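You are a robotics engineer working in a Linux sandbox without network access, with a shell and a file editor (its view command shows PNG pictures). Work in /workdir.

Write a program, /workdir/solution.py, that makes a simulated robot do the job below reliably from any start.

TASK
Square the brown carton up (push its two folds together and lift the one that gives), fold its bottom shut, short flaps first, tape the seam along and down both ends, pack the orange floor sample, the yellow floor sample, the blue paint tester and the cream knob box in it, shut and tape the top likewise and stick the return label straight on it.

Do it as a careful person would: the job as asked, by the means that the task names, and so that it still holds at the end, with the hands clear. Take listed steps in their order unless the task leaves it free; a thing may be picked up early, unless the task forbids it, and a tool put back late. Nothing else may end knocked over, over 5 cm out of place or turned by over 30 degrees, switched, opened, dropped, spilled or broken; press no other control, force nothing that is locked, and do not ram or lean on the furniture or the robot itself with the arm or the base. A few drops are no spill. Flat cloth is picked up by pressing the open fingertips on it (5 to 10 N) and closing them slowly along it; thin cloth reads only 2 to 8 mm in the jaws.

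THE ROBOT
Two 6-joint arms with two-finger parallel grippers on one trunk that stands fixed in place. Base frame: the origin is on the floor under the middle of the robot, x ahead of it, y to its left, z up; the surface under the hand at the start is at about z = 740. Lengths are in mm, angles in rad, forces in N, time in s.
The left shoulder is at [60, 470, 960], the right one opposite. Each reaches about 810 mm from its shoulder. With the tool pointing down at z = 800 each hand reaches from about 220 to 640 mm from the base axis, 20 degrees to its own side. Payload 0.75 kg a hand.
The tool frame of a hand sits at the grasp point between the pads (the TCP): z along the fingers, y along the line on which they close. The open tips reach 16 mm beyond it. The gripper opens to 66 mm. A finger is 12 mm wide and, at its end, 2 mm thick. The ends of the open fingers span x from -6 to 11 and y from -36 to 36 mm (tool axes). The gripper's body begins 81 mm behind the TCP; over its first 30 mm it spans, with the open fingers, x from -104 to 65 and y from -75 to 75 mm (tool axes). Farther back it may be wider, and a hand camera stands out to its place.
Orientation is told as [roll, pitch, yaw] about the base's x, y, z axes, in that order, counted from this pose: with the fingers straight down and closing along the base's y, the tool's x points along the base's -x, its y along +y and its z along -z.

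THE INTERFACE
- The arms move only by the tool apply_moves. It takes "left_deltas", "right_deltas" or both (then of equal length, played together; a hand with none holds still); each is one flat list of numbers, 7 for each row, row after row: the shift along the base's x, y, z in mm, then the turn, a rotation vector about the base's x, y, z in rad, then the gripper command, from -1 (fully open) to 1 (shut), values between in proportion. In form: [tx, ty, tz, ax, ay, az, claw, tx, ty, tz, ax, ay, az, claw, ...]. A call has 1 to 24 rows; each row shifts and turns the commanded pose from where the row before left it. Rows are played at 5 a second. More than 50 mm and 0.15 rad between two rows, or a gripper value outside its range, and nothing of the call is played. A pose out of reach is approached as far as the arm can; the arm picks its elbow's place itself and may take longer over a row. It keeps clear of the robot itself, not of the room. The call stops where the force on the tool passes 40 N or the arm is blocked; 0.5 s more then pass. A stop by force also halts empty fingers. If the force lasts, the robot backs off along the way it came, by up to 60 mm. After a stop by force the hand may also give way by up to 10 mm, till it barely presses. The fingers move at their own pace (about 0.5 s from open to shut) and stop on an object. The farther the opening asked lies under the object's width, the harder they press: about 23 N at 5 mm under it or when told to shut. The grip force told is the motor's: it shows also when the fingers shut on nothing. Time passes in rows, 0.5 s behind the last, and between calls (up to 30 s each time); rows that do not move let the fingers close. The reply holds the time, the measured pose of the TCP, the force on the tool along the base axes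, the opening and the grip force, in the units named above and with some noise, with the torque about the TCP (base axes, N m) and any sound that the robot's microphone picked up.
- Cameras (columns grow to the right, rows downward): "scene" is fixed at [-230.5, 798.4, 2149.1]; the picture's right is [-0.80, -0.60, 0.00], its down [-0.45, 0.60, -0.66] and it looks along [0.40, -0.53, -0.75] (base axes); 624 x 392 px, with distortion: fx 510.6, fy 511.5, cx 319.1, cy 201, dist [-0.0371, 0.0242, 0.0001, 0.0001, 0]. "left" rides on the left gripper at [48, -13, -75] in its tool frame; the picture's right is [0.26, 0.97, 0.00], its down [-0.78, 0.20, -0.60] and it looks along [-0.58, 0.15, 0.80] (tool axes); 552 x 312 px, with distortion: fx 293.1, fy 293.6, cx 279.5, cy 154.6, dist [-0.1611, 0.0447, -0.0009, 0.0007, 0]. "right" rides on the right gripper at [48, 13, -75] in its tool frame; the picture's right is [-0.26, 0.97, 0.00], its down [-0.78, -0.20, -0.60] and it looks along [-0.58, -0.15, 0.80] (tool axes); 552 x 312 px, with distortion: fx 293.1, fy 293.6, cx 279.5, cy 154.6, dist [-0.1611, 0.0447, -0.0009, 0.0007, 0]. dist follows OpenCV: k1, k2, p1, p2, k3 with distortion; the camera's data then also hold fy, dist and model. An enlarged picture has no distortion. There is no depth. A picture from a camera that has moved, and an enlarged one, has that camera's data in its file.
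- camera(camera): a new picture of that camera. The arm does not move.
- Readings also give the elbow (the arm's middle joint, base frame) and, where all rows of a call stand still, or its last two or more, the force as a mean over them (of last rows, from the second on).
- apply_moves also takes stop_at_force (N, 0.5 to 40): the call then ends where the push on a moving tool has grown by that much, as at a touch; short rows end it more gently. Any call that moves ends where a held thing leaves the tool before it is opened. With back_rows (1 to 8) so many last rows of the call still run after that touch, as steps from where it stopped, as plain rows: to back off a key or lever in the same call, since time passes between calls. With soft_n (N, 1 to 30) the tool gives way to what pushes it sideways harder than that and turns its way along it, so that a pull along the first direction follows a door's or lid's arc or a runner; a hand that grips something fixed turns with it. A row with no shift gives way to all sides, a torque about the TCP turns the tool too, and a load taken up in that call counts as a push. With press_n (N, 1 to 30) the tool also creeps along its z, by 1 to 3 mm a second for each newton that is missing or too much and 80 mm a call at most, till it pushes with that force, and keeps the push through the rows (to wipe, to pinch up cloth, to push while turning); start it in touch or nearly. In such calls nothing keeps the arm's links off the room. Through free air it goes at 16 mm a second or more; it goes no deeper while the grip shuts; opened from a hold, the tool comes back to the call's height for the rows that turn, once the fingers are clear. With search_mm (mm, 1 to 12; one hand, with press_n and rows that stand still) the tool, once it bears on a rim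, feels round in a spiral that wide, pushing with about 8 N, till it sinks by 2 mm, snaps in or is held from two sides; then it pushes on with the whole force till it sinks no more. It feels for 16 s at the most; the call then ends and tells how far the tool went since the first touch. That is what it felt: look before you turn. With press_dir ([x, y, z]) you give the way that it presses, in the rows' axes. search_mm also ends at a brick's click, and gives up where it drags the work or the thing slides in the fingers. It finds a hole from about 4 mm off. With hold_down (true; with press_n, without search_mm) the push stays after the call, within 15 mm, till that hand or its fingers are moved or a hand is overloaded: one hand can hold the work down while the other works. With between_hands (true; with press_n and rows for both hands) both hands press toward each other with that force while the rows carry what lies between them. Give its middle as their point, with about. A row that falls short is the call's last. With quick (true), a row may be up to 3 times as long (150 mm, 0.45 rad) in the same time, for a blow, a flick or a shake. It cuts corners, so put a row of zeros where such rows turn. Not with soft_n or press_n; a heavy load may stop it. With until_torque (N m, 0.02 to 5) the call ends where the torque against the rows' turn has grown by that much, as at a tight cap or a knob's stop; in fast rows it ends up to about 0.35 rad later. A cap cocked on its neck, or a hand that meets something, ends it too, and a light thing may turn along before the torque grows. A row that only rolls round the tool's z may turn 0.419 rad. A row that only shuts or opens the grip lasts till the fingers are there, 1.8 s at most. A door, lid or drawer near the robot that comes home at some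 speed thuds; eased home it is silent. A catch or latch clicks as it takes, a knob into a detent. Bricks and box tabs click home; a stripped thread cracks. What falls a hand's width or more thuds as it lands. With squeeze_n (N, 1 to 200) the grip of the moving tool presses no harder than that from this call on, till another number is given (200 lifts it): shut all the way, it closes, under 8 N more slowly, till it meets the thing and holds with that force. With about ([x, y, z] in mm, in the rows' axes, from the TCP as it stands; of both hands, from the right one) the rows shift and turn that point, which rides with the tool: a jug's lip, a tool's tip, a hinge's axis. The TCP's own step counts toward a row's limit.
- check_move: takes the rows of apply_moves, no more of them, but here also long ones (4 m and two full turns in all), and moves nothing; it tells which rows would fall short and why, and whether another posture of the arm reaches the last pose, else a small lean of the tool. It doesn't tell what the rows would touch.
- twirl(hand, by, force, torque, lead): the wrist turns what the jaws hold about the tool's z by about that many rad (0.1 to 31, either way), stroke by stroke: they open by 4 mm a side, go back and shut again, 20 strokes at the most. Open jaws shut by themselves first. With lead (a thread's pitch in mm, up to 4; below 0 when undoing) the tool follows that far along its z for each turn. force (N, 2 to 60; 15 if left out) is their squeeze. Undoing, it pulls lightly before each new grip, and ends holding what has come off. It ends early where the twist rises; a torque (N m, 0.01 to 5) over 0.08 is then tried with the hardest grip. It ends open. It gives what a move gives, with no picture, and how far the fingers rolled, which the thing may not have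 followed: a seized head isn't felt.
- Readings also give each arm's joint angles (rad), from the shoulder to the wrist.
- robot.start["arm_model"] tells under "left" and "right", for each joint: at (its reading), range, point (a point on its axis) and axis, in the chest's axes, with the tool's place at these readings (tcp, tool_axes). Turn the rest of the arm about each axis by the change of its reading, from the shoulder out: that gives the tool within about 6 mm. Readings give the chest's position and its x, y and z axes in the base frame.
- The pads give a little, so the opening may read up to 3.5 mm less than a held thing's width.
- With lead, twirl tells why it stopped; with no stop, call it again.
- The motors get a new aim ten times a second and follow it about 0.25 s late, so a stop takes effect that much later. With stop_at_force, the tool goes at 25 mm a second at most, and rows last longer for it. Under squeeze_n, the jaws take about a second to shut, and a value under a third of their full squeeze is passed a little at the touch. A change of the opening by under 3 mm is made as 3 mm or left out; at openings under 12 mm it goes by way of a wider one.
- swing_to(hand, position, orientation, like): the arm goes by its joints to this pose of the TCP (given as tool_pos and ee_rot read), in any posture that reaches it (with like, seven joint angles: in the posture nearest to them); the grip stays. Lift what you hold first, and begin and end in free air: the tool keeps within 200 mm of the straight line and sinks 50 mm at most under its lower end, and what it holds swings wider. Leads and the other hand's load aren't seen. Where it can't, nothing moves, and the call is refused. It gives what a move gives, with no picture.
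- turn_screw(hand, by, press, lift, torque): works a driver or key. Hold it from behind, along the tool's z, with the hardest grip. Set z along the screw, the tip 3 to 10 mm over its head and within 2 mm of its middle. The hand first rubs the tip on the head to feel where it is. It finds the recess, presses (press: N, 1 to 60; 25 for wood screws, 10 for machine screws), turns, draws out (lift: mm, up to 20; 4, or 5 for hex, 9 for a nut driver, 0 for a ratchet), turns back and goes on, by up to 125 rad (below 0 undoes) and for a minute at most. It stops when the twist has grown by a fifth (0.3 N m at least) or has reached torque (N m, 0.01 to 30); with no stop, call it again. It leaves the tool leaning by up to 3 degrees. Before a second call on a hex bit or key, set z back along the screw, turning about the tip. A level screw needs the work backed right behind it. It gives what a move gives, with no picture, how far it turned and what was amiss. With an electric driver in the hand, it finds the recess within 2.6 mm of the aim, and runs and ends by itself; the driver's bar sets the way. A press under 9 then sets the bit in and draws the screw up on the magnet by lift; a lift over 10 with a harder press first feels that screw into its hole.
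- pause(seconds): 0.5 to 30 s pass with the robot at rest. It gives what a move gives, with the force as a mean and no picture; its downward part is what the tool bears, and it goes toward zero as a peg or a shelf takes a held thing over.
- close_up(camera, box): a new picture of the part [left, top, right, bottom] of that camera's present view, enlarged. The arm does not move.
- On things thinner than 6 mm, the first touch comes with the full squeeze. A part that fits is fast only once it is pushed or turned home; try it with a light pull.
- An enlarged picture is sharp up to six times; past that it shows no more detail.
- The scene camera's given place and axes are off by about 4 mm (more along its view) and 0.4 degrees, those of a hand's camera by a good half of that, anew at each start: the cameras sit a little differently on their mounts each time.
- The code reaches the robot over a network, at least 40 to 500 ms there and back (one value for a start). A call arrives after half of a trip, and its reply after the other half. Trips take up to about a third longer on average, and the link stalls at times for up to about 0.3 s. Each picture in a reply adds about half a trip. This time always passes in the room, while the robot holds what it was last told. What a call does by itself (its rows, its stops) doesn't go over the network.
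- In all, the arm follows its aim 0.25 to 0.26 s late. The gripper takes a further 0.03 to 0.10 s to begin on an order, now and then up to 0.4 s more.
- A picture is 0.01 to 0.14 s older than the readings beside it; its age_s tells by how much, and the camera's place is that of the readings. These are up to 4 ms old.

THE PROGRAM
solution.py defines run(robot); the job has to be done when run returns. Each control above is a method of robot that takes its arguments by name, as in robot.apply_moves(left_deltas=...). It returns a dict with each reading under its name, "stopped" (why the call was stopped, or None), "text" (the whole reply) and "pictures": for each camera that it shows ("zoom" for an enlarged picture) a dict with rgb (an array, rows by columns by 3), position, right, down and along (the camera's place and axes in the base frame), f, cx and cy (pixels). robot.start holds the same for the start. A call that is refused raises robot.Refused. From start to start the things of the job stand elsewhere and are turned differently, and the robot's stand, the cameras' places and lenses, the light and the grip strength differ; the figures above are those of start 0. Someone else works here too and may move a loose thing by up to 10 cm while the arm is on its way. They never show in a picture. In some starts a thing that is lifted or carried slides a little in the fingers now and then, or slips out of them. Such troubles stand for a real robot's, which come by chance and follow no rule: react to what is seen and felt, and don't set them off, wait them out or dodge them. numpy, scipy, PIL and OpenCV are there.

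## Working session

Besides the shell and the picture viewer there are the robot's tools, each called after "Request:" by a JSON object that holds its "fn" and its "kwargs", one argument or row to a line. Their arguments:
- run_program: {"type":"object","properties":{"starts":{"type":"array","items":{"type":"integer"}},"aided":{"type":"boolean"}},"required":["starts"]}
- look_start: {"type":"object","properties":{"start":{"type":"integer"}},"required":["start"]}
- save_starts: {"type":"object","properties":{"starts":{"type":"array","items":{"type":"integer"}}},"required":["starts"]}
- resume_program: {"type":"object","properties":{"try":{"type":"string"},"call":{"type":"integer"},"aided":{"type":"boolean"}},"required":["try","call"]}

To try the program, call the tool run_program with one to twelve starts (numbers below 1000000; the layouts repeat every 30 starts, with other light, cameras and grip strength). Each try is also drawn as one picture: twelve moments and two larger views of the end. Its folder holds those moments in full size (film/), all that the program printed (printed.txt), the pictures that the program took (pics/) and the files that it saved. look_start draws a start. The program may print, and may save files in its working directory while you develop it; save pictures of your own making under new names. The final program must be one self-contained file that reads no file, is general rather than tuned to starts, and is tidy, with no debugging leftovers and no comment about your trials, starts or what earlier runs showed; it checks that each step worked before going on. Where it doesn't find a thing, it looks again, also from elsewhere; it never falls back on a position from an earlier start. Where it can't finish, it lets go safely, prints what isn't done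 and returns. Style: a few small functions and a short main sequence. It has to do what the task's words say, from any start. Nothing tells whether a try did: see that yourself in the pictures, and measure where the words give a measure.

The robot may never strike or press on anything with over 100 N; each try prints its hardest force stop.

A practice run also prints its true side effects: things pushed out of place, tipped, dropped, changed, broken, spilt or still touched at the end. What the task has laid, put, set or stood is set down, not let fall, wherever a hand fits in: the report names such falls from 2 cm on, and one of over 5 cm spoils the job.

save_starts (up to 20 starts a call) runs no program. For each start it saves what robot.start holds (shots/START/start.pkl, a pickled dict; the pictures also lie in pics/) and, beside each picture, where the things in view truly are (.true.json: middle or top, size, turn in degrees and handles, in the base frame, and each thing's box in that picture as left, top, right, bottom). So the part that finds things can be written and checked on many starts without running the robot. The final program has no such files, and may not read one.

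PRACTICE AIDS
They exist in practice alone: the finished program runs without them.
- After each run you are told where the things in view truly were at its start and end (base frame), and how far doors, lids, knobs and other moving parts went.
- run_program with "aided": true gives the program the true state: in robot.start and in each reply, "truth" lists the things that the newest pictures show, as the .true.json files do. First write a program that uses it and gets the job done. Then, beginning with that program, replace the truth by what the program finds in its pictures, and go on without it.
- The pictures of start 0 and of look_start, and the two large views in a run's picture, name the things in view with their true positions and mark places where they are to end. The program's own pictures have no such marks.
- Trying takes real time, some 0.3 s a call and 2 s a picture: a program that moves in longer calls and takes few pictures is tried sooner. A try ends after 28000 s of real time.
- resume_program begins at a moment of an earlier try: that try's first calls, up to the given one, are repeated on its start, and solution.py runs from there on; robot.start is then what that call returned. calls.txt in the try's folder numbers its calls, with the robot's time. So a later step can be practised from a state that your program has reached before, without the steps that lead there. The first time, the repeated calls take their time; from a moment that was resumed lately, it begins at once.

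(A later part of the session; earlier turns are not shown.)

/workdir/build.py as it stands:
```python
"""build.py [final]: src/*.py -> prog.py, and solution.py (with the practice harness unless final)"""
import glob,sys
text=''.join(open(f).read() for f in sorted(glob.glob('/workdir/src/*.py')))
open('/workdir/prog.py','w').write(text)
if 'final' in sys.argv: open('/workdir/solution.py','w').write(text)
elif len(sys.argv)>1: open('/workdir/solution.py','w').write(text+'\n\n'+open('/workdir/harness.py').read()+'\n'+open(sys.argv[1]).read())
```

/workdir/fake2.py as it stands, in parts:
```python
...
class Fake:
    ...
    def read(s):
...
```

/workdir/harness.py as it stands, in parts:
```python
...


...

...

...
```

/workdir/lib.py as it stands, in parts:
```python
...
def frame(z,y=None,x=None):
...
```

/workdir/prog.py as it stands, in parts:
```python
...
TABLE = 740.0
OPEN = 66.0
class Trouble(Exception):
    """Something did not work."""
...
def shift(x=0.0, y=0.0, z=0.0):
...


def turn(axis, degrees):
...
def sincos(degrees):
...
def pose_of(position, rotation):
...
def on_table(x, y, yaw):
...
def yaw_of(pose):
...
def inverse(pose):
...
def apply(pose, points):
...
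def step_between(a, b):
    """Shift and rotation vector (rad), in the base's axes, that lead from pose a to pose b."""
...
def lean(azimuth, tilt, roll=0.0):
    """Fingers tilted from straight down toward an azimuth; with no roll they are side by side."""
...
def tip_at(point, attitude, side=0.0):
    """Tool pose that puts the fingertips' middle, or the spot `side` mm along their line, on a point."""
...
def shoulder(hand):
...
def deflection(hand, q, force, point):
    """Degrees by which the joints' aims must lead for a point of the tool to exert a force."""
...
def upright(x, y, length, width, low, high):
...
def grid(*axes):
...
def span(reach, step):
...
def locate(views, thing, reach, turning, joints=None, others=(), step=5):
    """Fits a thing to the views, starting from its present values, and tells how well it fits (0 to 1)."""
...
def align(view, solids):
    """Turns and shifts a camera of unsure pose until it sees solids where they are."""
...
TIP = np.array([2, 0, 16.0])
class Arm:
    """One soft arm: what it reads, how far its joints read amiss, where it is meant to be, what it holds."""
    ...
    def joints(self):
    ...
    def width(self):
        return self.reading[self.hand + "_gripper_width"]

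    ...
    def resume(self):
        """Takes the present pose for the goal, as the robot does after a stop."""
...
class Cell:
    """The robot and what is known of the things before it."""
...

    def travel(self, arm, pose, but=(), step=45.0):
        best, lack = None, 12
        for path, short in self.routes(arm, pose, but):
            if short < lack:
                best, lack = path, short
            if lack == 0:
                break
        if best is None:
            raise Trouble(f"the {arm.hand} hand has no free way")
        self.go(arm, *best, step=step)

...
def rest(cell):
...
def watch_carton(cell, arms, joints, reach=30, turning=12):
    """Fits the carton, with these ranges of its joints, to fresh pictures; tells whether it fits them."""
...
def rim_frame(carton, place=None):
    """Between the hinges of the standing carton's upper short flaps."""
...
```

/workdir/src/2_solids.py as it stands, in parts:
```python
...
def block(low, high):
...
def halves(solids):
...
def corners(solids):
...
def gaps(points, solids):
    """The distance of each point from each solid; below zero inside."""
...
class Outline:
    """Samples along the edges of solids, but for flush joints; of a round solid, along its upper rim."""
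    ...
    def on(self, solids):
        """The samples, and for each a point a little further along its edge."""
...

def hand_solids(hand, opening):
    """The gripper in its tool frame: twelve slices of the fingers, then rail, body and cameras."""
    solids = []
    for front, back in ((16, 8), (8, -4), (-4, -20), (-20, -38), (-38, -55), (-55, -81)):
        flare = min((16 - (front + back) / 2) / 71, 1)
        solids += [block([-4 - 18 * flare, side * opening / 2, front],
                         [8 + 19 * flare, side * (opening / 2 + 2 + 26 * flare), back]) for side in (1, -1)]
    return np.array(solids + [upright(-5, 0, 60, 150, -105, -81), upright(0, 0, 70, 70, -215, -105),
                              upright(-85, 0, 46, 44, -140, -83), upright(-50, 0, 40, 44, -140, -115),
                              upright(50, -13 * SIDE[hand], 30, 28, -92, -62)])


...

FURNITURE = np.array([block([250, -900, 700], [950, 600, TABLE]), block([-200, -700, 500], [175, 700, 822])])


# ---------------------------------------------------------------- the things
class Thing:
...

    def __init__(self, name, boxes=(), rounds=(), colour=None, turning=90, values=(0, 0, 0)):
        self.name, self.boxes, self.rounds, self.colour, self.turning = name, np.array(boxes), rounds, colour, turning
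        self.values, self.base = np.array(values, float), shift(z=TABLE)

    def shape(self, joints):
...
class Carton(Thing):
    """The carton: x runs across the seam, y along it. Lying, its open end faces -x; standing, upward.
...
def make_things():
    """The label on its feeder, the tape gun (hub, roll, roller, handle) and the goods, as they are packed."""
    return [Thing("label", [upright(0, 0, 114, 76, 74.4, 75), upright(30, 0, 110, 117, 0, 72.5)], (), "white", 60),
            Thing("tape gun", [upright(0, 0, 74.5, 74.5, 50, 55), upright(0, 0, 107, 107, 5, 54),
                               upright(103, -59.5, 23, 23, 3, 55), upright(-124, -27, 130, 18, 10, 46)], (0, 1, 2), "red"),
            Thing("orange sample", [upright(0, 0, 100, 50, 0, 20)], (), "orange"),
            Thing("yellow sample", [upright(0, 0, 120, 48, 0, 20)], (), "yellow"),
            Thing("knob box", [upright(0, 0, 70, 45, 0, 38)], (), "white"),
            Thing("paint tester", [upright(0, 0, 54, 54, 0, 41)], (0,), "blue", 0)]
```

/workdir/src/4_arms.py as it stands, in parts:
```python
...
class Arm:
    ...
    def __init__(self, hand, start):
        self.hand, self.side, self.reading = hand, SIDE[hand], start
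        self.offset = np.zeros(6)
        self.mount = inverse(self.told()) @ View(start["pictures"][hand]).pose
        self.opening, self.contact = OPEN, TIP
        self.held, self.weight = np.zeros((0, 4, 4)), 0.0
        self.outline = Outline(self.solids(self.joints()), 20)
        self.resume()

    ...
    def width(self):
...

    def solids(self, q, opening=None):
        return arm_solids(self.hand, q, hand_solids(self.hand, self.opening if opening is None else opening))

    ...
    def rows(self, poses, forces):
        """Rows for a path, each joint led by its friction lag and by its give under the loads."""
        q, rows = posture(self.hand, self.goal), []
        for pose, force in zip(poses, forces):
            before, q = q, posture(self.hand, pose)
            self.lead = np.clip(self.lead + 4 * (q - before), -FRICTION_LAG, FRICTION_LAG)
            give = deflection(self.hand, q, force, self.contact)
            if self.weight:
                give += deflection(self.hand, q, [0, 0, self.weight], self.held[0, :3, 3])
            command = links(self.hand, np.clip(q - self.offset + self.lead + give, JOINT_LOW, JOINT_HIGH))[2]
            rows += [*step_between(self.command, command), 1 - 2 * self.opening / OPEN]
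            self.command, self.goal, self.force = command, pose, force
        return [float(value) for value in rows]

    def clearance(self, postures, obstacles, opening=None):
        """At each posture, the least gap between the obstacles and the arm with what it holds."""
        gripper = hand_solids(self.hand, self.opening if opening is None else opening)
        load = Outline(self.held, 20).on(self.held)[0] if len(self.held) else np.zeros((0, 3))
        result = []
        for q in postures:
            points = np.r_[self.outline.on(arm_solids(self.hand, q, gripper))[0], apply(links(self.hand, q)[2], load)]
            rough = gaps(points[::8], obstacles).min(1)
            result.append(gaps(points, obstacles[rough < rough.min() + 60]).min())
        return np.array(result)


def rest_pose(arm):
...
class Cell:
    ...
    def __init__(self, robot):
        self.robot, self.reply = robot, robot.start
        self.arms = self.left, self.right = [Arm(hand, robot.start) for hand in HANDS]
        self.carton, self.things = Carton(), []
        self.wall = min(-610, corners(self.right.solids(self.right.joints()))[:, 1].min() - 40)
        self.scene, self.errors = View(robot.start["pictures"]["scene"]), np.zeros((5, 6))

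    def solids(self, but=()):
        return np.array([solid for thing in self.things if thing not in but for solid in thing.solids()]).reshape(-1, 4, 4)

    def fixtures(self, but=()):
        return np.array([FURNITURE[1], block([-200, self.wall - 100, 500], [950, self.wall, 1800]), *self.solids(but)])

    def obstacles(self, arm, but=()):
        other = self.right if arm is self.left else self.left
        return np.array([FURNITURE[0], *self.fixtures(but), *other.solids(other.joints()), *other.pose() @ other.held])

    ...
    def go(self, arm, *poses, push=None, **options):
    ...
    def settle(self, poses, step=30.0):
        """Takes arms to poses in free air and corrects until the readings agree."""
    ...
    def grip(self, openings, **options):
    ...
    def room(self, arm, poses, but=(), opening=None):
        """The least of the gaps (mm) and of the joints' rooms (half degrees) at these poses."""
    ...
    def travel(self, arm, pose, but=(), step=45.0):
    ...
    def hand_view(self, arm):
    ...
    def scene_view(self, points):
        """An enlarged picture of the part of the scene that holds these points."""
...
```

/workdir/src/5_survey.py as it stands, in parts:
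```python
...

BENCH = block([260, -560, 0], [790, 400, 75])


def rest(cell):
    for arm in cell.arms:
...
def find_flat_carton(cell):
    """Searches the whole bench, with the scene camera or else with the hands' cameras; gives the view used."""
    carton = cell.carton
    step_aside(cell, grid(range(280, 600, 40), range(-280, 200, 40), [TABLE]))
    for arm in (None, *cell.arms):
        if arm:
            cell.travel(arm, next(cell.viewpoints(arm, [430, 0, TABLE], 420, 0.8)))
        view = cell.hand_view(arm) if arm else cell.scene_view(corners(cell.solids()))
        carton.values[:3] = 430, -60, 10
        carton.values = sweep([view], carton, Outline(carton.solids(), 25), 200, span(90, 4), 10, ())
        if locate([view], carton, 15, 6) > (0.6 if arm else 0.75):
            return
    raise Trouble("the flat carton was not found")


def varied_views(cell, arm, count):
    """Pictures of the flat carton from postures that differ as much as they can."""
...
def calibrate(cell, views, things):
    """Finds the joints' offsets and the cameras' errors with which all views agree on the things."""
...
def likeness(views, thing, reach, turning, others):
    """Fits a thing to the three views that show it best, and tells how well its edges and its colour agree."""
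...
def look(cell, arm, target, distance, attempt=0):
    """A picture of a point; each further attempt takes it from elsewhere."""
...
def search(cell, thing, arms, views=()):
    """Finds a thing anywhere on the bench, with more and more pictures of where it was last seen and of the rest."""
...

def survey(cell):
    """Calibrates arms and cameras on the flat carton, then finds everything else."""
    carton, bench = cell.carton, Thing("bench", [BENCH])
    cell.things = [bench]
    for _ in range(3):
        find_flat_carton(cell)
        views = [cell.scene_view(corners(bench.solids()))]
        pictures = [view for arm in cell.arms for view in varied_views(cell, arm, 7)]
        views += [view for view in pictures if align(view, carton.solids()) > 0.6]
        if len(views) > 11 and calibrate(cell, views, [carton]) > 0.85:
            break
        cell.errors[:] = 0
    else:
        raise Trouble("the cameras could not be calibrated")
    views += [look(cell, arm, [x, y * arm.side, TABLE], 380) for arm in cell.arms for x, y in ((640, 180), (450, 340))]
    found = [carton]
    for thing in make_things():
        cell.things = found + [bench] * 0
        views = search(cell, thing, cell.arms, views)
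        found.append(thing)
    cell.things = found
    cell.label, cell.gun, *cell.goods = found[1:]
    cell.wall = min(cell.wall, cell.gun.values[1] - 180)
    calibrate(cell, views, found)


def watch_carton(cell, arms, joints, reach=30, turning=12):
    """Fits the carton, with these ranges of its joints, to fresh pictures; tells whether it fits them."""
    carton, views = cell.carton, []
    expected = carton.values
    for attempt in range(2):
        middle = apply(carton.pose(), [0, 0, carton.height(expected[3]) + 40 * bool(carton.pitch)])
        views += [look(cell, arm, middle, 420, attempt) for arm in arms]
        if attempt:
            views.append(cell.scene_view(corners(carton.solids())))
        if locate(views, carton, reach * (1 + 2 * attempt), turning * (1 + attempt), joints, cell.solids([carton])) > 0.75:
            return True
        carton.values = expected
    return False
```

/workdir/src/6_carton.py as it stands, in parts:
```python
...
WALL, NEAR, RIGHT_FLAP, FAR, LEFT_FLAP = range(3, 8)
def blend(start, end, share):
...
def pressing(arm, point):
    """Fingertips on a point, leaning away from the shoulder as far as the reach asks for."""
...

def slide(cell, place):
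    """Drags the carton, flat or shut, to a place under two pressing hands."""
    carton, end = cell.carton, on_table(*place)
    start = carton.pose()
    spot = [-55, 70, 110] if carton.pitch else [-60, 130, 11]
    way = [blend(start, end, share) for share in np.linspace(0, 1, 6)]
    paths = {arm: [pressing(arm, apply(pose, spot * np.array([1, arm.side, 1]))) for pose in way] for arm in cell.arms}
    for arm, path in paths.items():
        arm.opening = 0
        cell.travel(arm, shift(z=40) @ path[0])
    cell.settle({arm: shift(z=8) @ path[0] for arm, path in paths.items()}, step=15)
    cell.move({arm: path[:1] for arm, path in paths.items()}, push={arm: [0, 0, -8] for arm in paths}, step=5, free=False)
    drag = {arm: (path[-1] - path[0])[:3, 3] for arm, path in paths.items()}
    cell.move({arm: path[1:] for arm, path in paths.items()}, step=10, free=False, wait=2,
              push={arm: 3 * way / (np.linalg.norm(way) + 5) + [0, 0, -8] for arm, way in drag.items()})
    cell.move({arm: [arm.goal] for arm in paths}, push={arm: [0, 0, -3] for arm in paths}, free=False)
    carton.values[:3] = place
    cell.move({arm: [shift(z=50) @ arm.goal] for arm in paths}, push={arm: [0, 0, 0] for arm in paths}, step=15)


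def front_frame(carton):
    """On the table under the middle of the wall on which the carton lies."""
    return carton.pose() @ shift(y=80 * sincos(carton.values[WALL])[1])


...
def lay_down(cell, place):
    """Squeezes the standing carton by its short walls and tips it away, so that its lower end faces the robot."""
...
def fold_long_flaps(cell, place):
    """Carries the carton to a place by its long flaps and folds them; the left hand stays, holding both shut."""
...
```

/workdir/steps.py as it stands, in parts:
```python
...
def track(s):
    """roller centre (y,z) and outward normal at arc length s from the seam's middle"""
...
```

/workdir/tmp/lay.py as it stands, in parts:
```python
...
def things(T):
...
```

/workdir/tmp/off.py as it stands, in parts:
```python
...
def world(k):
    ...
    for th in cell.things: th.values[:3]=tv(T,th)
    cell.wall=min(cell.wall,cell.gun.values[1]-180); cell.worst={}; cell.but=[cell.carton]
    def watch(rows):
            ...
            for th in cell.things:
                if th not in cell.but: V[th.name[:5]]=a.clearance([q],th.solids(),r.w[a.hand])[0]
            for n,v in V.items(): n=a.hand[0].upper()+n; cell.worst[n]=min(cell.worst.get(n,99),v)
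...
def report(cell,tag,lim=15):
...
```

```bash
cd /workdir; cat > src/7_goods.py <<'EOF'


# ---------------------------------------------------------------- loose things

WORK_AREA = np.array([block([240, -300, 700], [600, 205, 800]), block([240, 200, 700], [420, 290, 800])])
LANES = {"orange sample": ((25,), 0), "yellow sample": ((-10, 3), 0), "knob box": ((-25,), 0), "paint tester": ((8,), 20)}
PACKING_TILT = 12


def breadth(thing):
    return 2 * halves(thing.boxes)[-1, 1]


def top_grasps(thing, tilts=(PACKING_TILT,)):
    """Tool poses across a thing's middle, in its frame."""
    point = [0, 0, max(corners(thing.boxes)[:, 2].max() - 16, 4)]
    return [tip_at(point, lean(azimuth, tilt)) for tilt in tilts for azimuth in range(0, 360, 180 if thing.turning else 20)]


def choose(cell, arm, thing, grasps, place=None, skews=(0,)):
    """A grasp for which an arm has room at the thing's place, and the same as the hand comes, askew if need be."""
    place, opening = thing.pose() if place is None else place, min(breadth(thing) + 18, OPEN)
    for skew in skews:
        for grasp in grasps:
            askew = pose_of(grasp[:3, 3], turn("z", skew)[:3, :3] @ grasp[:3, :3])
            if cell.room(arm, [shift(z=lift) @ place @ askew for lift in (0, 40)], [thing, cell.carton], opening) > 3:
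                return grasp, askew
    return None


def hover(cell, arm, thing, grasps, skews, offset):
    """Brings the hand before a thing and makes sure from there where that lies; gives a grasp and its pose."""
    for _ in range(4):
        choice = choose(cell, arm, thing, grasps, skews=skews)
        if choice is None:
            raise Trouble(f"the {thing.name} cannot be reached")
        cell.travel(arm, shift(z=50) @ thing.pose() @ choice[1] @ shift(*offset))
        expected, views = thing.values, [cell.hand_view(arm), cell.scene_view(corners(thing.solids()))]
        if likeness(views, thing, 12, min(thing.turning, 10), cell.solids([thing])) > 0.7:
            return choice[0], thing.pose() @ choice[1]
        thing.values = expected
        search(cell, thing, [arm])
    raise Trouble(f"the {thing.name} does not stay in sight")


def pick_up(cell, arm, thing, grasps, skews=(0,), squeeze=10):
    """Takes a thing and lifts it a little."""
    arm.opening = OPEN
    grasp, pose = hover(cell, arm, thing, grasps, skews, [25, 0, -20])
    arm.opening = min(breadth(thing) + 30, OPEN)
    cell.settle({arm: shift(z=30) @ pose})
    if cell.go(arm, pose, step=8, stop_at_force=15):
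        raise Trouble(f"the fingers met something at the {thing.name}")
    cell.settle({arm: pose})
    cell.grip({arm: 0}, squeeze_n=squeeze)
    if abs(arm.width() - breadth(thing) + 1.5) > 5:
        raise Trouble(f"the {thing.name} was missed")
    arm.load, arm.grasp = thing, grasp
    cell.go(arm, shift(z=45) @ pose, step=12)


def release(cell, arm, values, gap=14):
    thing, arm.load = arm.load, None
    thing.values = np.array(values, float)
    cell.grip({arm: min(breadth(thing) + gap, OPEN)}, squeeze_n=200)


def set_down(cell, arm, values):
    """Sets what the hand holds down at these values on its base."""
    pose = arm.load.pose(values) @ arm.grasp
    cell.travel(arm, shift(z=35) @ pose, step=30)
    cell.settle({arm: shift(z=8) @ pose}, step=12)
    cell.go(arm, shift(z=-2) @ pose, step=4, free=False)
    release(cell, arm, values)
    cell.go(arm, shift(z=60) @ pose, step=15)


def is_ready(cell, thing, values=None):
    """Whether a thing lies out of the carton's way, and so that the left hand can take it for packing."""
    return apart(thing.solids(values), WORK_AREA) > 0 and choose(cell, cell.left, thing, top_grasps(thing), thing.pose(values))


def parking(cell, arm):
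    """The nearest free place at the left where what the hand holds will lie ready."""
    thing = arm.load
    thing.base = shift(z=TABLE)
    for values in sorted(grid(range(330, 660, 20), range(235, 375, 15), range(-180, 180, 30)),
                         key=lambda values: np.linalg.norm((values - thing.values) * [1, 1, 0.3])):
        solids = thing.solids(values)
        if (corners(solids)[:, 0].min() > 300 and corners(solids)[:, 1].max() < 398
                and apart(solids, cell.solids([cell.carton])) > 25 and is_ready(cell, thing, values)
                and choose(cell, arm, thing, [arm.grasp], thing.pose(values))):
            return values
    raise Trouble(f"there is no room for the {thing.name}")


def midway(cell, arm):
    """A place, on the flat carton or clear of it, where the left hand can take over what the right one holds."""
    thing, carton = arm.load, cell.carton
    for values in sorted(grid(range(340, 500, 20), range(-80, 81, 20), range(-180, 180, 20)), key=lambda values: abs(values[1])):
        on_top = (np.abs(apply(inverse(carton.pose()), corners(thing.solids(values)))[:, :2]) < [120, 175]).all()
        thing.base = shift(z=TABLE + 10 * on_top)
        if (apart(thing.solids(values), cell.solids([carton] * int(on_top))) > 25
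                and choose(cell, arm, thing, [arm.grasp], thing.pose(values))
                and choose(cell, cell.left, thing, top_grasps(thing), thing.pose(values))):
            return values
    raise Trouble(f"there is no place to hand the {thing.name} over")


def make_ready(cell, thing):
    """Moves a thing, by way of the right hand if only that reaches it, until it lies ready."""
    grasps, skews = top_grasps(thing, (PACKING_TILT, 24, 35, 46)), (0, 12, -12, 24, -24)
    if not choose(cell, cell.left, thing, grasps, skews=skews):
        pick_up(cell, cell.right, thing, grasps, skews)
        set_down(cell, cell.right, midway(cell, cell.right))
        cell.travel(cell.right, rest_pose(cell.right))
    if not is_ready(cell, thing):
        pick_up(cell, cell.left, thing, grasps, skews)
        set_down(cell, cell.left, parking(cell, cell.left))


def stow(cell, thing):
    """Lays a thing in its lane. The hand nearly fills the carton, so it tilts about its middle to reach a side."""
    arm, rim, (tilts, floor) = cell.left, rim_frame(cell.carton), LANES[thing.name]
    pick_up(cell, arm, thing, top_grasps(thing))

    def inside(x, tilt, z=None):
        attitude = turn("y", -tilt) @ lean(-90, PACKING_TILT)
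        rail, points = apply(attitude, [-5, 0, -93]), corners(attitude @ arm.held())
        return rim @ shift(x - rail[0], -points[:, 1].mean(), floor - 96 - points[:, 2].min() if z is None else z - rail[2]) @ attitude

    side, last = np.sign(tilts[0]), [inside(0, tilt) for tilt in tilts]
    way = [inside(x * side, 20 * side, z) for x, z in ((-35, 254), (-35, 168), (10, 138), (10, 115), (-7, 88), (-7, 61))]
    cell.travel(arm, way[0], step=30)
    cell.settle({arm: way[0]})
    cell.go(arm, *way[1:4], step=12, free=False)
    cell.go(arm, *[pose for pose in way[4:] if pose[2, 3] > last[0][2, 3] + 12], *[shift(z=8) @ pose for pose in last], last[-1],
            step=8, free=False)
    leave = shift(z=30) @ last[-1], inside(0, 0.7 * tilts[-1], 144), inside(0, 0, 234)
    release(cell, arm, thing.values, 8)
    cell.things.remove(thing)
    cell.go(arm, leave[0], step=8, free=False)
    cell.go(arm, *leave[1:], step=15)
EOF
python3 - <<'EOF'
s=open('/workdir/src/4_arms.py').read()
s=s.replace('''        self.held, self.weight = np.zeros((0, 4, 4)), 0.0
''','''        self.load, self.grasp = None, np.eye(4)
''')
s=s.replace('''    def solids(self, q, opening=None):
        return arm_solids''','''    def held(self):
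        """The solids of its load, in the tool's frame."""
        return inverse(self.grasp) @ self.load.boxes if self.load else np.zeros((0, 4, 4))

    def solids(self, q, opening=None):
        return arm_solids''')
s=s.replace('''            if self.weight:
                give += deflection(self.hand, q, [0, 0, self.weight], self.held[0, :3, 3])
''','''            if self.load:
                give += deflection(self.hand, q, [0, 0, self.load.weight], self.held()[:, :3, 3].mean(0))
''')
s=s.replace('''        gripper = hand_solids(self.hand, self.opening if opening is None else opening)
        load = Outline(self.held, 20).on(self.held)[0] if len(self.held) else np.zeros((0, 3))
''','''        gripper = hand_solids(self.hand, opening or max(self.opening, self.width()))
        load = samples(self.held(), 20) if self.load and not opening else np.zeros((0, 3))
''')
s=s.replace('''        self.carton, self.things = Carton(), []
''','''        self.carton, self.things, self.unexplored = Carton(), [], [BENCH]
''')
s=s.replace('''        return np.array([solid for thing in self.things if thing not in but for solid in thing.solids()]).reshape(-1, 4, 4)
''','''        """Of the things that lie on the bench."""
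        but = [*but, self.left.load, self.right.load]
        return np.array([solid for thing in self.things if thing not in but for solid in thing.solids()]).reshape(-1, 4, 4)
''')
s=s.replace("self.wall, 1800]), *self.solids(but)])","self.wall, 1800]),\n                         *self.unexplored, *self.solids(but)])")
s=s.replace("*other.pose() @ other.held])","*other.pose() @ other.held()])")
open('/workdir/src/4_arms.py','w').write(s)
s=open('/workdir/src/2_solids.py').read()
s=s.replace('''def hand_solids(''','''def samples(solids, spacing):
    return Outline(solids, spacing).on(solids)[0]


def apart(solids, others):
    return gaps(samples(solids, 12), others).min()


def hand_solids(''')
s=s.replace('''block([-200, -700, 500], [175, 700, 822])])
''','''block([-200, -700, 500], [175, 700, 822])])
BENCH = block([260, -560, TABLE], [790, 400, TABLE + 75])
''')
s=s.replace("colour=None, turning=90, values=(0, 0, 0)):","colour=None, turning=90, weight=0.8, values=(0, 0, 0)):")
s=s.replace("        self.values, self.base = np.array(values, float), shift(z=TABLE)\n","        self.weight, self.values, self.base = weight, np.array(values, float), shift(z=TABLE)\n")
s=s.replace('(0, 1, 2), "red"),','(0, 1, 2), "red", weight=3),')
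open('/workdir/src/2_solids.py','w').write(s)
s=open('/workdir/src/5_survey.py').read()
s=s.replace('''BENCH = block([260, -560, 0], [790, 400, 75])


''','')
s=s.replace("cell.scene_view(corners(cell.solids()))","cell.scene_view(corners(BENCH[None]))")
a=s.index('def survey'); b=s.index('def watch_carton')
s=s[:a]+'''def survey(cell):
    """Calibrates arms and cameras on the flat carton, then finds everything else."""
    carton = cell.carton
    for _ in range(3):
        find_flat_carton(cell)
        views = [cell.scene_view(corners(BENCH[None]))]
        pictures = [view for arm in cell.arms for view in varied_views(cell, arm, 7)]
        views += [view for view in pictures if align(view, carton.solids()) > 0.6]
        if len(views) > 11 and calibrate(cell, views, [carton]) > 0.85:
            break
        cell.errors[:] = 0
    else:
        raise Trouble("the cameras could not be calibrated")
    views += [look(cell, arm, [x, y * arm.side, TABLE], 380) for arm in cell.arms for x, y in ((640, 180), (450, 340))]
    cell.things = [carton]
    for thing in make_things():
        views = search(cell, thing, cell.arms, views)
        cell.things.append(thing)
    cell.label, cell.gun, *cell.goods = cell.things[1:]
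    cell.wall, cell.unexplored = min(cell.wall, cell.gun.values[1] - 180), []
    calibrate(cell, views, cell.things)


'''+s[b:]
open('/workdir/src/5_survey.py','w').write(s)
s=open('/workdir/tmp/off.py').read()
s=s.replace("cell.worst={}; cell.but","cell.unexplored=[]; cell.worst={}; cell.but").replace("if th not in cell.but:","if th not in cell.but and th is not a.load:")
open('/workdir/tmp/off.py','w').write(s)
EOF
python3 build.py; cd tmp; cat > t12.py <<'EOF'
from off import *
for k in range(30):
    r,cell=world(k); out=''
    for th in cell.goods:
        if is_ready(cell,th): out+=' %s:ok'%th.name[:3]; continue
        for arm in cell.arms:
            ch=choose(cell,arm,th,top_grasps(th,(12,24,35,46)),skews=(0,12,-12,24,-24))
            if ch: out+=' %s:%s%.0f/%.0f'%(th.name[:3],arm.hand[0],np.degrees(np.arccos(-ch[0][2,2])),np.degrees(np.linalg.norm(step_between(*ch)[3:]))); break
        else: out+=' %s:NONE'%th.name[:3]
    print(k,out)
EOF
python3 t12.py
```

```text
0  ora:l12/0 yel:l12/0 kno:l46/12 pai:r24/0
1  ora:l12/0 yel:l12/0 kno:l12/0 pai:r46/0
2  ora:l12/0 yel:NONE kno:l12/0 pai:ok
3  ora:l12/0 yel:l12/0 kno:NONE pai:r35/0
4  ora:l12/0 yel:ok kno:l24/0 pai:l35/0
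5  ora:l12/0 yel:ok kno:l46/0 pai:ok
6  ora:l12/0 yel:l12/0 kno:r24/0 pai:l12/0
7  ora:l12/0 yel:l35/12 kno:r24/0 pai:ok
8  ora:l24/0 yel:l12/0 kno:NONE pai:r24/0
9  ora:l12/0 yel:l12/0 kno:ok pai:l12/0
10  ora:l12/0 yel:l12/0 kno:l24/0 pai:r46/0
11  ora:l12/0 yel:l12/0 kno:r12/0 pai:r24/0
12  ora:l12/0 yel:l12/0 kno:NONE pai:ok
13  ora:NONE yel:l12/0 kno:ok pai:l12/0
14  ora:l12/0 yel:l24/0 kno:NONE pai:ok
15  ora:l12/0 yel:l12/0 kno:l46/24 pai:ok
16  ora:l12/0 yel:l12/0 kno:l35/12 pai:ok
17  ora:l12/0 yel:ok kno:l12/0 pai:l24/0
18  ora:l12/0 yel:l12/0 kno:r24/0 pai:l12/0
19  ora:l12/0 yel:l12/0 kno:ok pai:l12/0
20  ora:l12/0 yel:l12/0 kno:ok pai:ok
21  ora:l12/0 yel:ok kno:l46/12 pai:ok
22  ora:l12/0 yel:l12/0 kno:l35/0 pai:l12/0
23  ora:ok yel:l24/24 kno:ok pai:l12/0
24  ora:l12/0 yel:ok kno:l46/0 pai:ok
25  ora:l12/0 yel:ok kno:ok pai:ok
26  ora:l12/0 yel:l12/0 kno:l35/0 pai:ok
27  ora:l12/0 yel:ok kno:l12/0 pai:l12/0
28  ora:l12/0 yel:l12/0 kno:ok pai:l12/0
29  ora:l12/0 yel:ok kno:l24/0 pai:ok
```

```bash
cd /workdir; python3 - <<'EOF'
s=open('/workdir/src/6_carton.py').read()
a=s.index('def slide('); b=s.index('def front_frame')
s=s[:a]+'''def drag(cell, tracks, force):
    """Presses each arm's shut fingers on the first point of its track and draws them along it."""
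    paths = {arm: [pressing(arm, point) for point in track] for arm, track in tracks.items()}
    for arm, path in paths.items():
        arm.opening = 0
        cell.travel(arm, shift(z=40) @ path[0])
    cell.settle({arm: shift(z=8) @ path[0] for arm, path in paths.items()}, step=15)
    cell.move({arm: path[:1] for arm, path in paths.items()}, push={arm: [0, 0, -force] for arm in paths}, step=5, free=False)
    ways = {arm: track[-1] - track[0] for arm, track in tracks.items()}
    cell.move({arm: path[1:] for arm, path in paths.items()}, step=10, free=False, wait=2,
              push={arm: 0.4 * force * way / (np.linalg.norm(way) + 5) - [0, 0, force] for arm, way in ways.items()})
    cell.move({arm: [arm.goal] for arm in paths}, push={arm: [0, 0, -0.4 * force] for arm in paths}, free=False)
    cell.move({arm: [shift(z=50) @ arm.goal] for arm in paths}, push={arm: [0, 0, 0] for arm in paths}, step=15)


def slide(cell, place):
    """Drags the carton, flat or shut, to a place under both hands."""
    carton = cell.carton
    way = [blend(carton.pose(), on_table(*place), share) for share in np.linspace(0, 1, 6)]
    x, y, z = (-55, 70, 109) if carton.pitch else (-60, 130, 10)
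    drag(cell, {arm: [apply(pose, [x, y * arm.side, z]) for pose in way] for arm in cell.arms}, 8)
    carton.values[:3] = place


'''+s[b:]
open('/workdir/src/6_carton.py','w').write(s)
s=open('/workdir/src/7_goods.py').read()
a=s.index('def make_ready('); b=s.index('def stow')
s=s[:a]+'''def draw_near(cell, arm, thing):
    """Drags a thing that lies too far off for a grasp by the shortest free way toward the shoulder."""
    top = [0, 0, corners(thing.boxes)[:, 2].max() + 2]
    hover(cell, arm, thing, [inverse(thing.pose()) @ pressing(arm, apply(thing.pose(), top))], (0,), [15, 0, -40])
    start, others = apply(thing.pose(), top), cell.solids([thing])
    for move in sorted(grid(span(260, 20), span(260, 20), [0]), key=np.linalg.norm):
        moves = np.linspace([0, 0, 0], move, 6)
        if (np.hypot(*(start + move - shoulder(arm.hand))[:2]) < 575
                and all(apart(shift(*part) @ thing.solids(), others) > 12 for part in moves[2:])):
            drag(cell, {arm: start - 8 * move / (np.linalg.norm(move) + 1) + moves}, 5)
            thing.values[:2] += move[:2]
            return
    raise Trouble(f"the {thing.name} is hemmed in")


def difficulty(cell, thing):
    """0 if the left hand can take a thing, 1 if only the right one can, 2 if neither."""
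    grasps = top_grasps(thing, TILTS)
    return next((k for k, arm in enumerate(cell.arms) if choose(cell, arm, thing, grasps, skews=SKEWS)), 2)


def bring_on(cell, thing):
    """Takes a thing one stage further on its way to where it lies ready."""
    stage = difficulty(cell, thing)
    if stage == 2:
        arm = cell.left if thing.values[1] > 0 else cell.right
        draw_near(cell, arm, thing)
    else:
        arm = cell.arms[stage]
        pick_up(cell, arm, thing, top_grasps(thing, TILTS), SKEWS)
        set_down(cell, arm, (parking, midway)[stage](cell, arm))
    if arm is cell.right:
        cell.travel(arm, rest_pose(arm))


'''+s[b:]
s=s.replace("PACKING_TILT = 12\n","PACKING_TILT = 12\nTILTS, SKEWS = (PACKING_TILT, 24, 35, 46), (0, 12, -12)\n")
open('/workdir/src/7_goods.py','w').write(s)
EOF
cat > src/8_tape.py <<'EOF'


# ---------------------------------------------------------------- the tape gun and the label

HANDLE, ROLLER = np.array([-98, -27, 35.0]), np.array([103, -59.5, 29])


class HeldGun(Thing):
    """The tape gun in the jaws; its joint is the angle by which it droops."""

    def __init__(self, arm, droop):
        super().__init__("tape gun", arm.load.boxes, arm.load.rounds, values=(0, 0, 0, droop))
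        self.base = arm.pose() @ inverse(lean(0, 0, 180))

    def shape(self, joints):
        return turn("y", joints[0]) @ shift(*-HANDLE) @ self.boxes

    def frame(self):
        return self.pose() @ turn("y", self.values[3]) @ shift(*-HANDLE)


def gun_pose(rim, y, z, swing_by):
    """The gun's pose when it hangs with its roller at this place in the plane of the seam."""
    return rim @ shift(0, y, z) @ turn("x", -swing_by) @ turn("z", 180) @ turn("y", 90) @ shift(*-ROLLER)


def measure_gun(cell):
    """Sees how the gun sits in the right hand."""
    arm = cell.right
    held = HeldGun(arm, np.degrees(np.arctan2(arm.grasp[0, 2], -arm.grasp[2, 2])))
    views = [cell.scene_view(corners(held.solids())), cell.hand_view(cell.left), cell.hand_view(arm)]
    fit = locate(views, held, 4, 8, {3: (15, 60)}, cell.solids(), step=4)
    arm.grasp = inverse(held.frame()) @ arm.pose()
    return fit


def take_gun(cell):
    """Takes the gun by its handle and lets it hang before the right end of the carton."""
    arm, grasp = cell.right, shift(*HANDLE) @ lean(0, 0, 180)
    pick_up(cell, arm, cell.gun, [grasp], (0, 5, -5, 10, -10, 15, -15), 200)
    arm.grasp = grasp @ turn("y", 33)
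    cell.go(arm, shift(z=55) @ arm.goal, step=12)
    cell.go(arm, shift(z=230) @ arm.goal, step=25)
    cell.travel(arm, gun_pose(rim_frame(cell.carton), -220, 20, 0) @ arm.grasp, step=20)
    measure_gun(cell)


def put_gun_back(cell):
    """Stands the gun on its nose where it lay, and lowers its handle."""
    arm, gun = cell.right, cell.gun
    grasp = shift(*arm.grasp[:3, 3]) @ lean(0, 0, 180)
    _, askew = choose(cell, arm, gun, [grasp], skews=(0, 5, -5, 10, -10, 15, -15))
    pose, length = gun.pose() @ askew, ROLLER[0] + 12 - grasp[0, 3]

    def raised(angle):
        sin, cos = sincos(angle)
        return shift(*pose[:3, 0] * length * (1 - cos) + [0, 0, length * sin]) @ pose

    droop = np.degrees(np.arctan2(arm.grasp[0, 2], -arm.grasp[2, 2]))
    cell.travel(arm, shift(z=110) @ raised(droop), step=20)
    cell.go(arm, shift(z=25) @ raised(droop), step=20)
    cell.go(arm, *map(raised, np.linspace(droop, 0, 5)), step=10, free=False)
    place = pose @ inverse(grasp)
    release(cell, arm, [*place[:2, 3], yaw_of(place)], 34)
    cell.go(arm, shift(z=110) @ pose)


def run_tape(cell):
    """Rolls the gun up the right end, along the seam and down the left end, where drawing it away cuts the tape."""
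    (left, right), rim, sounds = cell.arms, rim_frame(cell.carton), []

    def roll(*stations, **options):
        cell.go(right, *[gun_pose(rim, *station[:3]) @ right.grasp for station in stations], step=6, free=False,
                push=[rim[:3, :3] @ [0, *station[3:]] for station in stations], **options)
        sounds.append(cell.reply["text"])

    right.contact = apply(inverse(right.grasp), ROLLER)
    cell.settle({right: gun_pose(rim, -155, -46, -45) @ right.grasp}, step=20)
    roll((-125, -46, -45, 0, 0), (-125, -46, -45, 8, 0), wait=3)
    roll((-125, 0, -45, 7, 0))
    roll((-125, 14, -45, 3, 1), (-121, 28, -35, 0, 2), (-100, 32, -10, 0, 1), (-100, 18.5, -5, 0, -7))
    roll((15, 18.5, 0, 1, -7))
    cell.go(left, shift(z=25) @ left.goal, push=[0, 0, 0], step=8)
    left.opening, hold = 0, rim @ tip_at([55, 65, 6.5], lean(-150, 42))
    cell.go(left, rim @ tip_at([75, 115, 50], lean(-150, 42)))
    roll((85, 18.5, 10, 1, -7))
    cell.go(left, shift(z=25) @ hold)
    cell.go(left, hold, push=[0, 0, -12], step=5, free=False)
    roll((115, 18.5, 20, 2, -5), (135, 18, 35, 2, -1), (145, 10, 45, 1, 0), (140, -5, 45, 0, 0))
    roll((125, -5, 48, -7, 0), (125, -48, 55, -7, -1))
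    roll((150, -48, 45, 0, 0))
    roll((190, 20, 30, 0, 0))
    roll((200, 60, 15, 0, 0))
    right.contact = TIP
    cell.go(left, shift(z=25) @ hold, push=[0, 0, 0], step=8)
    cell.go(left, shift(-20, 120, 65) @ hold)
    cell.travel(left, rest_pose(left))
    cell.go(right, *[gun_pose(rim, y, 130, 0) @ right.grasp for y in (150, -220)])
    return ["rip" in text for text in sounds], ["snap" in text for text in sounds]


def stick_label(cell):
    """Peels the label off its feeder by its free end and lays it on the near flap, far end first."""
    (left, right), rim = cell.arms, rim_frame(cell.carton)
    right.opening, pinch = 22, tip_at([-46, 0, 73], lean(0, 68, 90))
    hover(cell, right, cell.label, [pinch], (0,), [0, 0, -90])
    pinch = cell.label.pose() @ pinch
    cell.settle({right: shift(z=8) @ pinch @ shift(z=-40)})
    cell.settle({right: pinch}, step=6)
    cell.grip({right: 0})
    cell.go(right, *[shift(*cell.label.pose()[:3, :3] @ [x, 0, z]) @ pinch for x, z in ((-5, 27), (-11, 52), (-21, 82), (-41, 132))], step=8)

    def over(y, z):
        return rim @ tip_at([-36, y, 6.5 + z], lean(90, 66, 90))

    cell.travel(right, over(-30, 130), step=15)
    cell.settle({right: over(-28, 75)})
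    cell.go(right, over(-30, 55), over(-35, 40), over(-40, 25), over(-43, 12), over(-44, 3), step=4, free=False)
    left.opening, hold = 0, rim @ tip_at([-36, 20, 6.5], lean(-90, 30))
    cell.travel(left, shift(z=60) @ hold)
    cell.go(left, shift(z=8) @ hold)
    cell.go(left, hold, push=[0, 0, -8], step=4, free=False)
    cell.grip({right: 14})
    cell.go(right, over(-52, 8), over(-70, 10), step=3)
    cell.go(right, over(-130, 60))
    cell.go(left, shift(z=10) @ hold, push=[0, 0, 0])
    cell.go(left, shift(z=70) @ hold)
EOF
cat > src/9_main.py <<'EOF'


# ---------------------------------------------------------------- the job

FLAPS = NEAR, RIGHT_FLAP, FAR, LEFT_FLAP
FIRST_STAND, PACKING_STAND, TAPING_STAND, LYING = (395, -50, 0), (385, 40, 0), (404, -84, 42), (467, -40, 0)


def let_go(cell):
    """Sets down what the hands hold, opens them and takes them out of the way."""
    for arm in cell.arms:
        arm.resume()
        arm.contact = TIP
        if arm.load and arm.width() < breadth(arm.load) - 8:
            arm.load = None
        elif arm.load is cell.gun:
            put_gun_back(cell)
        elif arm.load:
            set_down(cell, arm, arm.load.values)
        cell.grip({arm: min(arm.width() + 20, OPEN)}, squeeze_n=200)
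        cell.go(arm, arm.goal @ shift(z=-30), shift(z=30) @ arm.goal @ shift(z=-50), step=15)
    rest(cell)


def until(cell, done, step, *variants):
    """Tries a step in one variant after the other until a check says that it is done."""
    problem = "it did not take"
    for variant in variants:
        try:
            step(cell, *variant)
        except Trouble as trouble:
            problem = trouble
            let_go(cell)
        if done():
            return
    raise Trouble(f"{step.__name__.replace('_', ' ')}: {problem}")


def seen(cell, joints=None):
    """The carton's values as fresh pictures show them."""
    if not watch_carton(cell, cell.arms, joints or {}):
        raise Trouble("the carton is not as expected")
    return cell.carton.values


def clear_bench(cell):
    for _ in range(16):
        waiting = [thing for thing in cell.goods if not is_ready(cell, thing)]
        if not waiting:
            return
        try:
            bring_on(cell, min(waiting, key=lambda thing: (difficulty(cell, thing), -thing.values[1])))
        except Trouble:
            let_go(cell)
    raise Trouble("the goods could not be laid ready")


def flat_place(cell):
    """Where the flat carton is best opened: in reach of both hands and clear of the rest."""
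    def room(place):
        return min(apart(np.array([on_table(*place) @ upright(0, 0, 262, 380, 0, 120)]), cell.solids([cell.carton])), 15)

    return max([(460, -10, 0), (460, 5, 0), (455, 0, -6), (450, 5, -12)], key=room)


def square_up(cell):
    place = flat_place(cell)
    seen(cell)
    until(cell, lambda: (abs(seen(cell)[:3] - place) < [10, 12, 4]).all(), slide, *[[place]] * 4)
    until(cell, lambda: seen(cell, {FAR: (-70, 0)})[FAR] < -22, raise_flap, [2.5], [0.5], [4.5], [2.5], [-1])
    until(cell, lambda: 82 < seen(cell, {WALL: (60, 110), FAR: (-70, 10)})[WALL] < 102, lift_wall, [])


def stand(cell, place):
    until(cell, lambda: seen(cell, {WALL: (80, 100), **{k: (-45 * (k == FAR) - 15, 20) for k in FLAPS}}) is not None, stand_up, [place])


def shut(cell):
    short = [RIGHT_FLAP, LEFT_FLAP]
    until(cell, lambda: seen(cell, {k: (40, 115) for k in short})[short].min() > 83, fold_short_flaps, [], [], [])
    fold_long_flaps(cell, TAPING_STAND)


def tape(cell):
    take_gun(cell)
    print(run_tape(cell))
    put_gun_back(cell)
    seen(cell, {NEAR: (50, 95), FAR: (50, 95)})


def turn_over(cell):
    lay_down(cell, LYING)
    seen(cell)
    stand(cell, PACKING_STAND)


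def pack(cell):
    cell.travel(cell.right, rest_pose(cell.right))
    for thing in cell.goods:
        until(cell, lambda: thing not in cell.things, stow, *[[thing]] * 3)
    seen(cell)


def label(cell):
    slide(cell, (400, 10, 15))
    seen(cell)
    cell.travel(cell.left, rest_pose(cell.left))
    stick_label(cell)


STEPS = [("find the things", survey), ("lay the goods ready", clear_bench), ("square the carton", square_up),
         ("stand it up", lambda cell: stand(cell, FIRST_STAND)), ("fold its bottom", shut), ("tape its bottom", tape),
         ("turn it over", turn_over), ("pack it", pack), ("fold its top", shut), ("tape its top", tape),
         ("label it", label), ("clear the hands", rest)]


def run(robot):
    cell = Cell(robot)
    for number, (_, step) in enumerate(STEPS):
        try:
            step(cell)
        except (Trouble, robot.Refused) as trouble:
            print(f"Stopped, since {trouble}. Not done:", ", ".join(name for name, _ in STEPS[number:]))
            let_go(cell)
            return
EOF
python3 build.py; cd tmp; cat > t13.py <<'EOF'
from off import *
prog.watch_carton=lambda *a,**k: True
prog.likeness=lambda *a,**k: 1
prog.measure_gun=lambda cell: 1
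Cell.hand_view=lambda *a: None; Cell.scene_view=lambda *a: None
Arm.width=lambda s: breadth(s.load) if s.load else s.reading[s.hand+'_gripper_width'] if s.opening else s.fake
Arm.fake=0
pu=prog.pick_up
def pick(cell,arm,thing,*a):
    arm.fake=breadth(thing); cell.but=[cell.carton,thing]; pu(cell,arm,thing,*a); arm.fake=0
prog.pick_up=pick
def lg(cell): print('  let_go',sys.exc_info()[1]); raise SystemError
prog.let_go=lg
import time
for k in [int(a) for a in sys.argv[1:]] or range(30):
    r,cell=world(k); c=cell.carton; out=''; rest(cell); cell.worst={}; t0=time.time()
    def S(tag,f,*a):
        global out
        f(cell,*a); out+=report(cell,tag,6)
    try:
        S('clear',clear_bench); out+=' '+' '.join('%d,%d,%d'%tuple(t.values) for t in cell.goods); cell.but=[c]; rest(cell); p=flat_place(cell); out+=' '+str(p)
        S('slide',slide,p); S('hook',raise_flap,2); c.values[FAR]=-38; S('lift',lift_wall); rest(cell); S('up',stand_up,FIRST_STAND); S('short',fold_short_flaps); S('long',fold_long_flaps,TAPING_STAND)
        S('take',take_gun); S('tape',run_tape); S('put',put_gun_back); rest(cell); S('lay',lay_down,LYING); rest(cell); S('up2',stand_up,PACKING_STAND); rest(cell)
        for t in cell.goods: S('stow',stow,t)
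        S('short2',fold_short_flaps); S('long2',fold_long_flaps,TAPING_STAND); S('take',take_gun); S('tape',run_tape); S('put',put_gun_back); rest(cell); cell.but=[c,cell.label]; S('slide2',slide,(400,10,15)); rest(cell); S('label',stick_label)
    except (Trouble,SystemError) as e:
        import traceback; out+=' [%s %s]'%(e,[f.name for f in traceback.extract_tb(sys.exc_info()[2])][2:])
    print(k,out,r.n,round(r.t),'%.0fs'%(time.time()-t0),flush=True)
EOF
python3 t13.py 20 0 12
```

```text
Traceback (most recent call last):
  File "/workdir/tmp/t13.py", line 23, in <module>
    S('take',take_gun); S('tape',run_tape); S('put',put_gun_back); rest(cell); S('lay',lay_down,LYING); rest(cell); S('up2',stand_up,PACKING_STAND); rest(cell)
    ~^^^^^^^^^^^^^^^^^
  File "/workdir/tmp/t13.py", line 19, in S
    f(cell,*a); out+=report(cell,tag,6)
    ~^^^^^^^^^
  File "/workdir/prog.py", line 1337, in take_gun
    pick_up(cell, arm, cell.gun, [grasp], (0, 5, -5, 10, -10, 15, -15), 200)
    ~~~~~~~^^^^^^^^^^^^^^^^^^^^^^^^^^^^^^^^^^^^^^^^^^^^^^^^^^^^^^^^^^^^^^^^^
  File "/workdir/tmp/t13.py", line 10, in pick
    arm.fake=breadth(thing); cell.but=[cell.carton,thing]; pu(cell,arm,thing,*a); arm.fake=0
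                                                           ~~^^^^^^^^^^^^^^^^^^^
  File "/workdir/prog.py", line 1180, in pick_up
    grasp, pose = hover(cell, arm, thing, grasps, skews, [25, 0, -20])
                  ~~~~~^^^^^^^^^^^^^^^^^^^^^^^^^^^^^^^^^^^^^^^^^^^^^^^
  File "/workdir/prog.py", line 1168, in hover
    cell.travel(arm, shift(z=50) @ thing.pose() @ choice[1] @ shift(*offset))
    ~~~~~~~~~~~^^^^^^^^^^^^^^^^^^^^^^^^^^^^^^^^^^^^^^^^^^^^^^^^^^^^^^^^^^^^^^
  File "/workdir/prog.py", line 678, in travel
    self.go(arm, *best, step=step)
    ~~~~~~~^^^^^^^^^^^^^^^^^^^^^^^
  File "/workdir/prog.py", line 633, in go
    return self.move({arm: list(poses)}, push=None if push is None else {arm: push}, **options)
           ~~~~~~~~~^^^^^^^^^^^^^^^^^^^^^^^^^^^^^^^^^^^^^^^^^^^^^^^^^^^^^^^^^^^^^^^^^^^^^^^^^^^
  File "/workdir/prog.py", line 621, in move
    self.take(self.robot.apply_moves(**deltas, **options))
              ~~~~~~~~~~~~~~~~~~~~~~^^^^^^^^^^^^^^^^^^^^^
  File "/workdir/fake2.py", line 24, in apply_moves
    r=rows[h][i]; assert np.linalg.norm(r[:3])<=50 and np.linalg.norm(r[3:6])<=0.15,(h,r)
                         ^^^^^^^^^^^^^^^^^^^^^^^^^^^^^^^^^^^^^^^^^^^^^^^^^^^^^^^^^^
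AssertionError: ('right', array([ 3.6, -8.9, 51.6,  0. , -0. ,  0. , -1. ]))
```

```bash
cd /workdir; sed -i 's/def travel(self, arm, pose, but=(), step=45.0)/def travel(self, arm, pose, but=(), step=36.0)/' src/4_arms.py; python3 build.py; wc -l prog.py; cd tmp; (python3 t13.py 20 0 12 > o1 2>&1 &  python3 t13.py 2 3 5 >o2 2>&1; wait); cat o1 o2 | cut -c1-700
```

```text
1549 prog.py
20  clear{Lq5=5} 530,265,60 370,325,-180 484,366,-83 637,248,18 (455, 0, -6) lift{Lplat=4, Rplat=-2, Rq5=2} up{Rq5=0, Lq5=-4} long{Lq4=3} take{Rq5=2} put{Rq5=2} stow{Lq2=4, Lq5=5} stow{Lq2=4} stow{Lq1=4} long2{Lq4=0} take{Rq5=2} tape{Rlabel=4} put{Rq5=2} slide2{Larm=-12, Rarm=-15} label{Larm=5} 343 931 34s
0  clear{Lq1=2} 450,265,-90 530,280,90 630,235,120 370,325,-90 (460, -10, 0) up{Lq5=3} long{Lq4=3} take{Rq5=4} put{Rq5=4} stow{Lpaint=4} stow{Lq2=4} stow{Lq1=2, Lq2=4} long2{Lq4=0} take{Rq5=4} tape{Rlabel=0} put{Rq5=4} slide2{Larm=-12, Rarm=-15} label{Larm=5} 387 1011 36s
12  clear{Lknob =-12} 570,355,0 490,280,-180 610,235,-30 452,381,48 (455, 0, -6) lift{Lplat=4, Rplat=-2, Rq5=2} up{Rq5=0, Lq5=-4} long{Lq4=3} stow{Lq2=4} stow{Lq2=4} long2{Lq4=0} slide2{Larm=-12, Rarm=-15} label{Larm=5} 363 960 32s
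  let_go the yellow sample is hemmed in
2  [ ['clear_bench', 'lg']] 31 66 2s
Traceback (most recent call last):
  File "/workdir/tmp/t13.py", line 21, in <module>
    S('clear',clear_bench); out+=' '+' '.join('%d,%d,%d'%tuple(t.values) for t in cell.goods); cell.but=[c]; rest(cell); p=flat_place(cell); out+=' '+str(p)
    ~^^^^^^^^^^^^^^^^^^^^^
  File "/workdir/tmp/t13.py", line 19, in S
    f(cell,*a); out+=report(cell,tag,6)
    ~^^^^^^^^^
  File "/workdir/prog.py", line 1476, in clear_bench
    bring_on(cell, min(waiting, key=lambda thing: (difficulty(cell, thing), -thing.values[1])))
    ~~~~~~~~^^^^^^^^^^^^^^^^^^^^^^^^^^^^^^^^^^^^^^^^^^^^^^^^^^^^^^^^^^^^^^^^^^^^^^^^^^^^^^^^^^^
  File "/workdir/prog.py", line 1270, in bring_on
    pick_up(cell, arm, thing, top_grasps(thing, TILTS), SKEWS)
    ~~~~~~~^^^^^^^^^^^^^^^^^^^^^^^^^^^^^^^^^^^^^^^^^^^^^^^^^^^
  File "/workdir/tmp/t13.py", line 10, in pick
    arm.fake=breadth(thing); cell.but=[cell.carton,thing]; pu(cell,arm,thing,*a); arm.fake=0
                                                           ~~^^^^^^^^^^^^^^^^^^^
  File "/workdir/prog.py", line 1182, in pick_up
    cell.settle({arm: shift(z=30) @ pose})
    ~~~~~~~~~~~^^^^^^^^^^^^^^^^^^^^^^^^^^^
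  File "/workdir/prog.py", line 638, in settle
    self.move({arm: [pose] for arm, pose in poses.items()}, step=step)
    ~~~~~~~~~^^^^^^^^^^^^^^^^^^^^^^^^^^^^^^^^^^^^^^^^^^^^^^^^^^^^^^^^^
  File "/workdir/prog.py", line 621, in move
    self.take(self.robot.apply_moves(**deltas, **options))
              ~~~~~~~~~~~~~~~~~~~~~~^^^^^^^^^^^^^^^^^^^^^
  File "/workdir/fake2.py", line 24, in apply_moves
    r=rows[h][i]; assert np.linalg.norm(r[:3])<=50 and np.linalg.norm(r[3:6])<=0.15,(h,r)
                         ^^^^^^^^^^^^^^^^^^^^^^^^^^^^^^^^^^^^^^^^^^^^^^^^^^^^^^^^^^
AssertionError: ('left', array([ -35.1,   -2.2, -124.7,    0.1,    0.2,   -0. ,   -1. ]))
```

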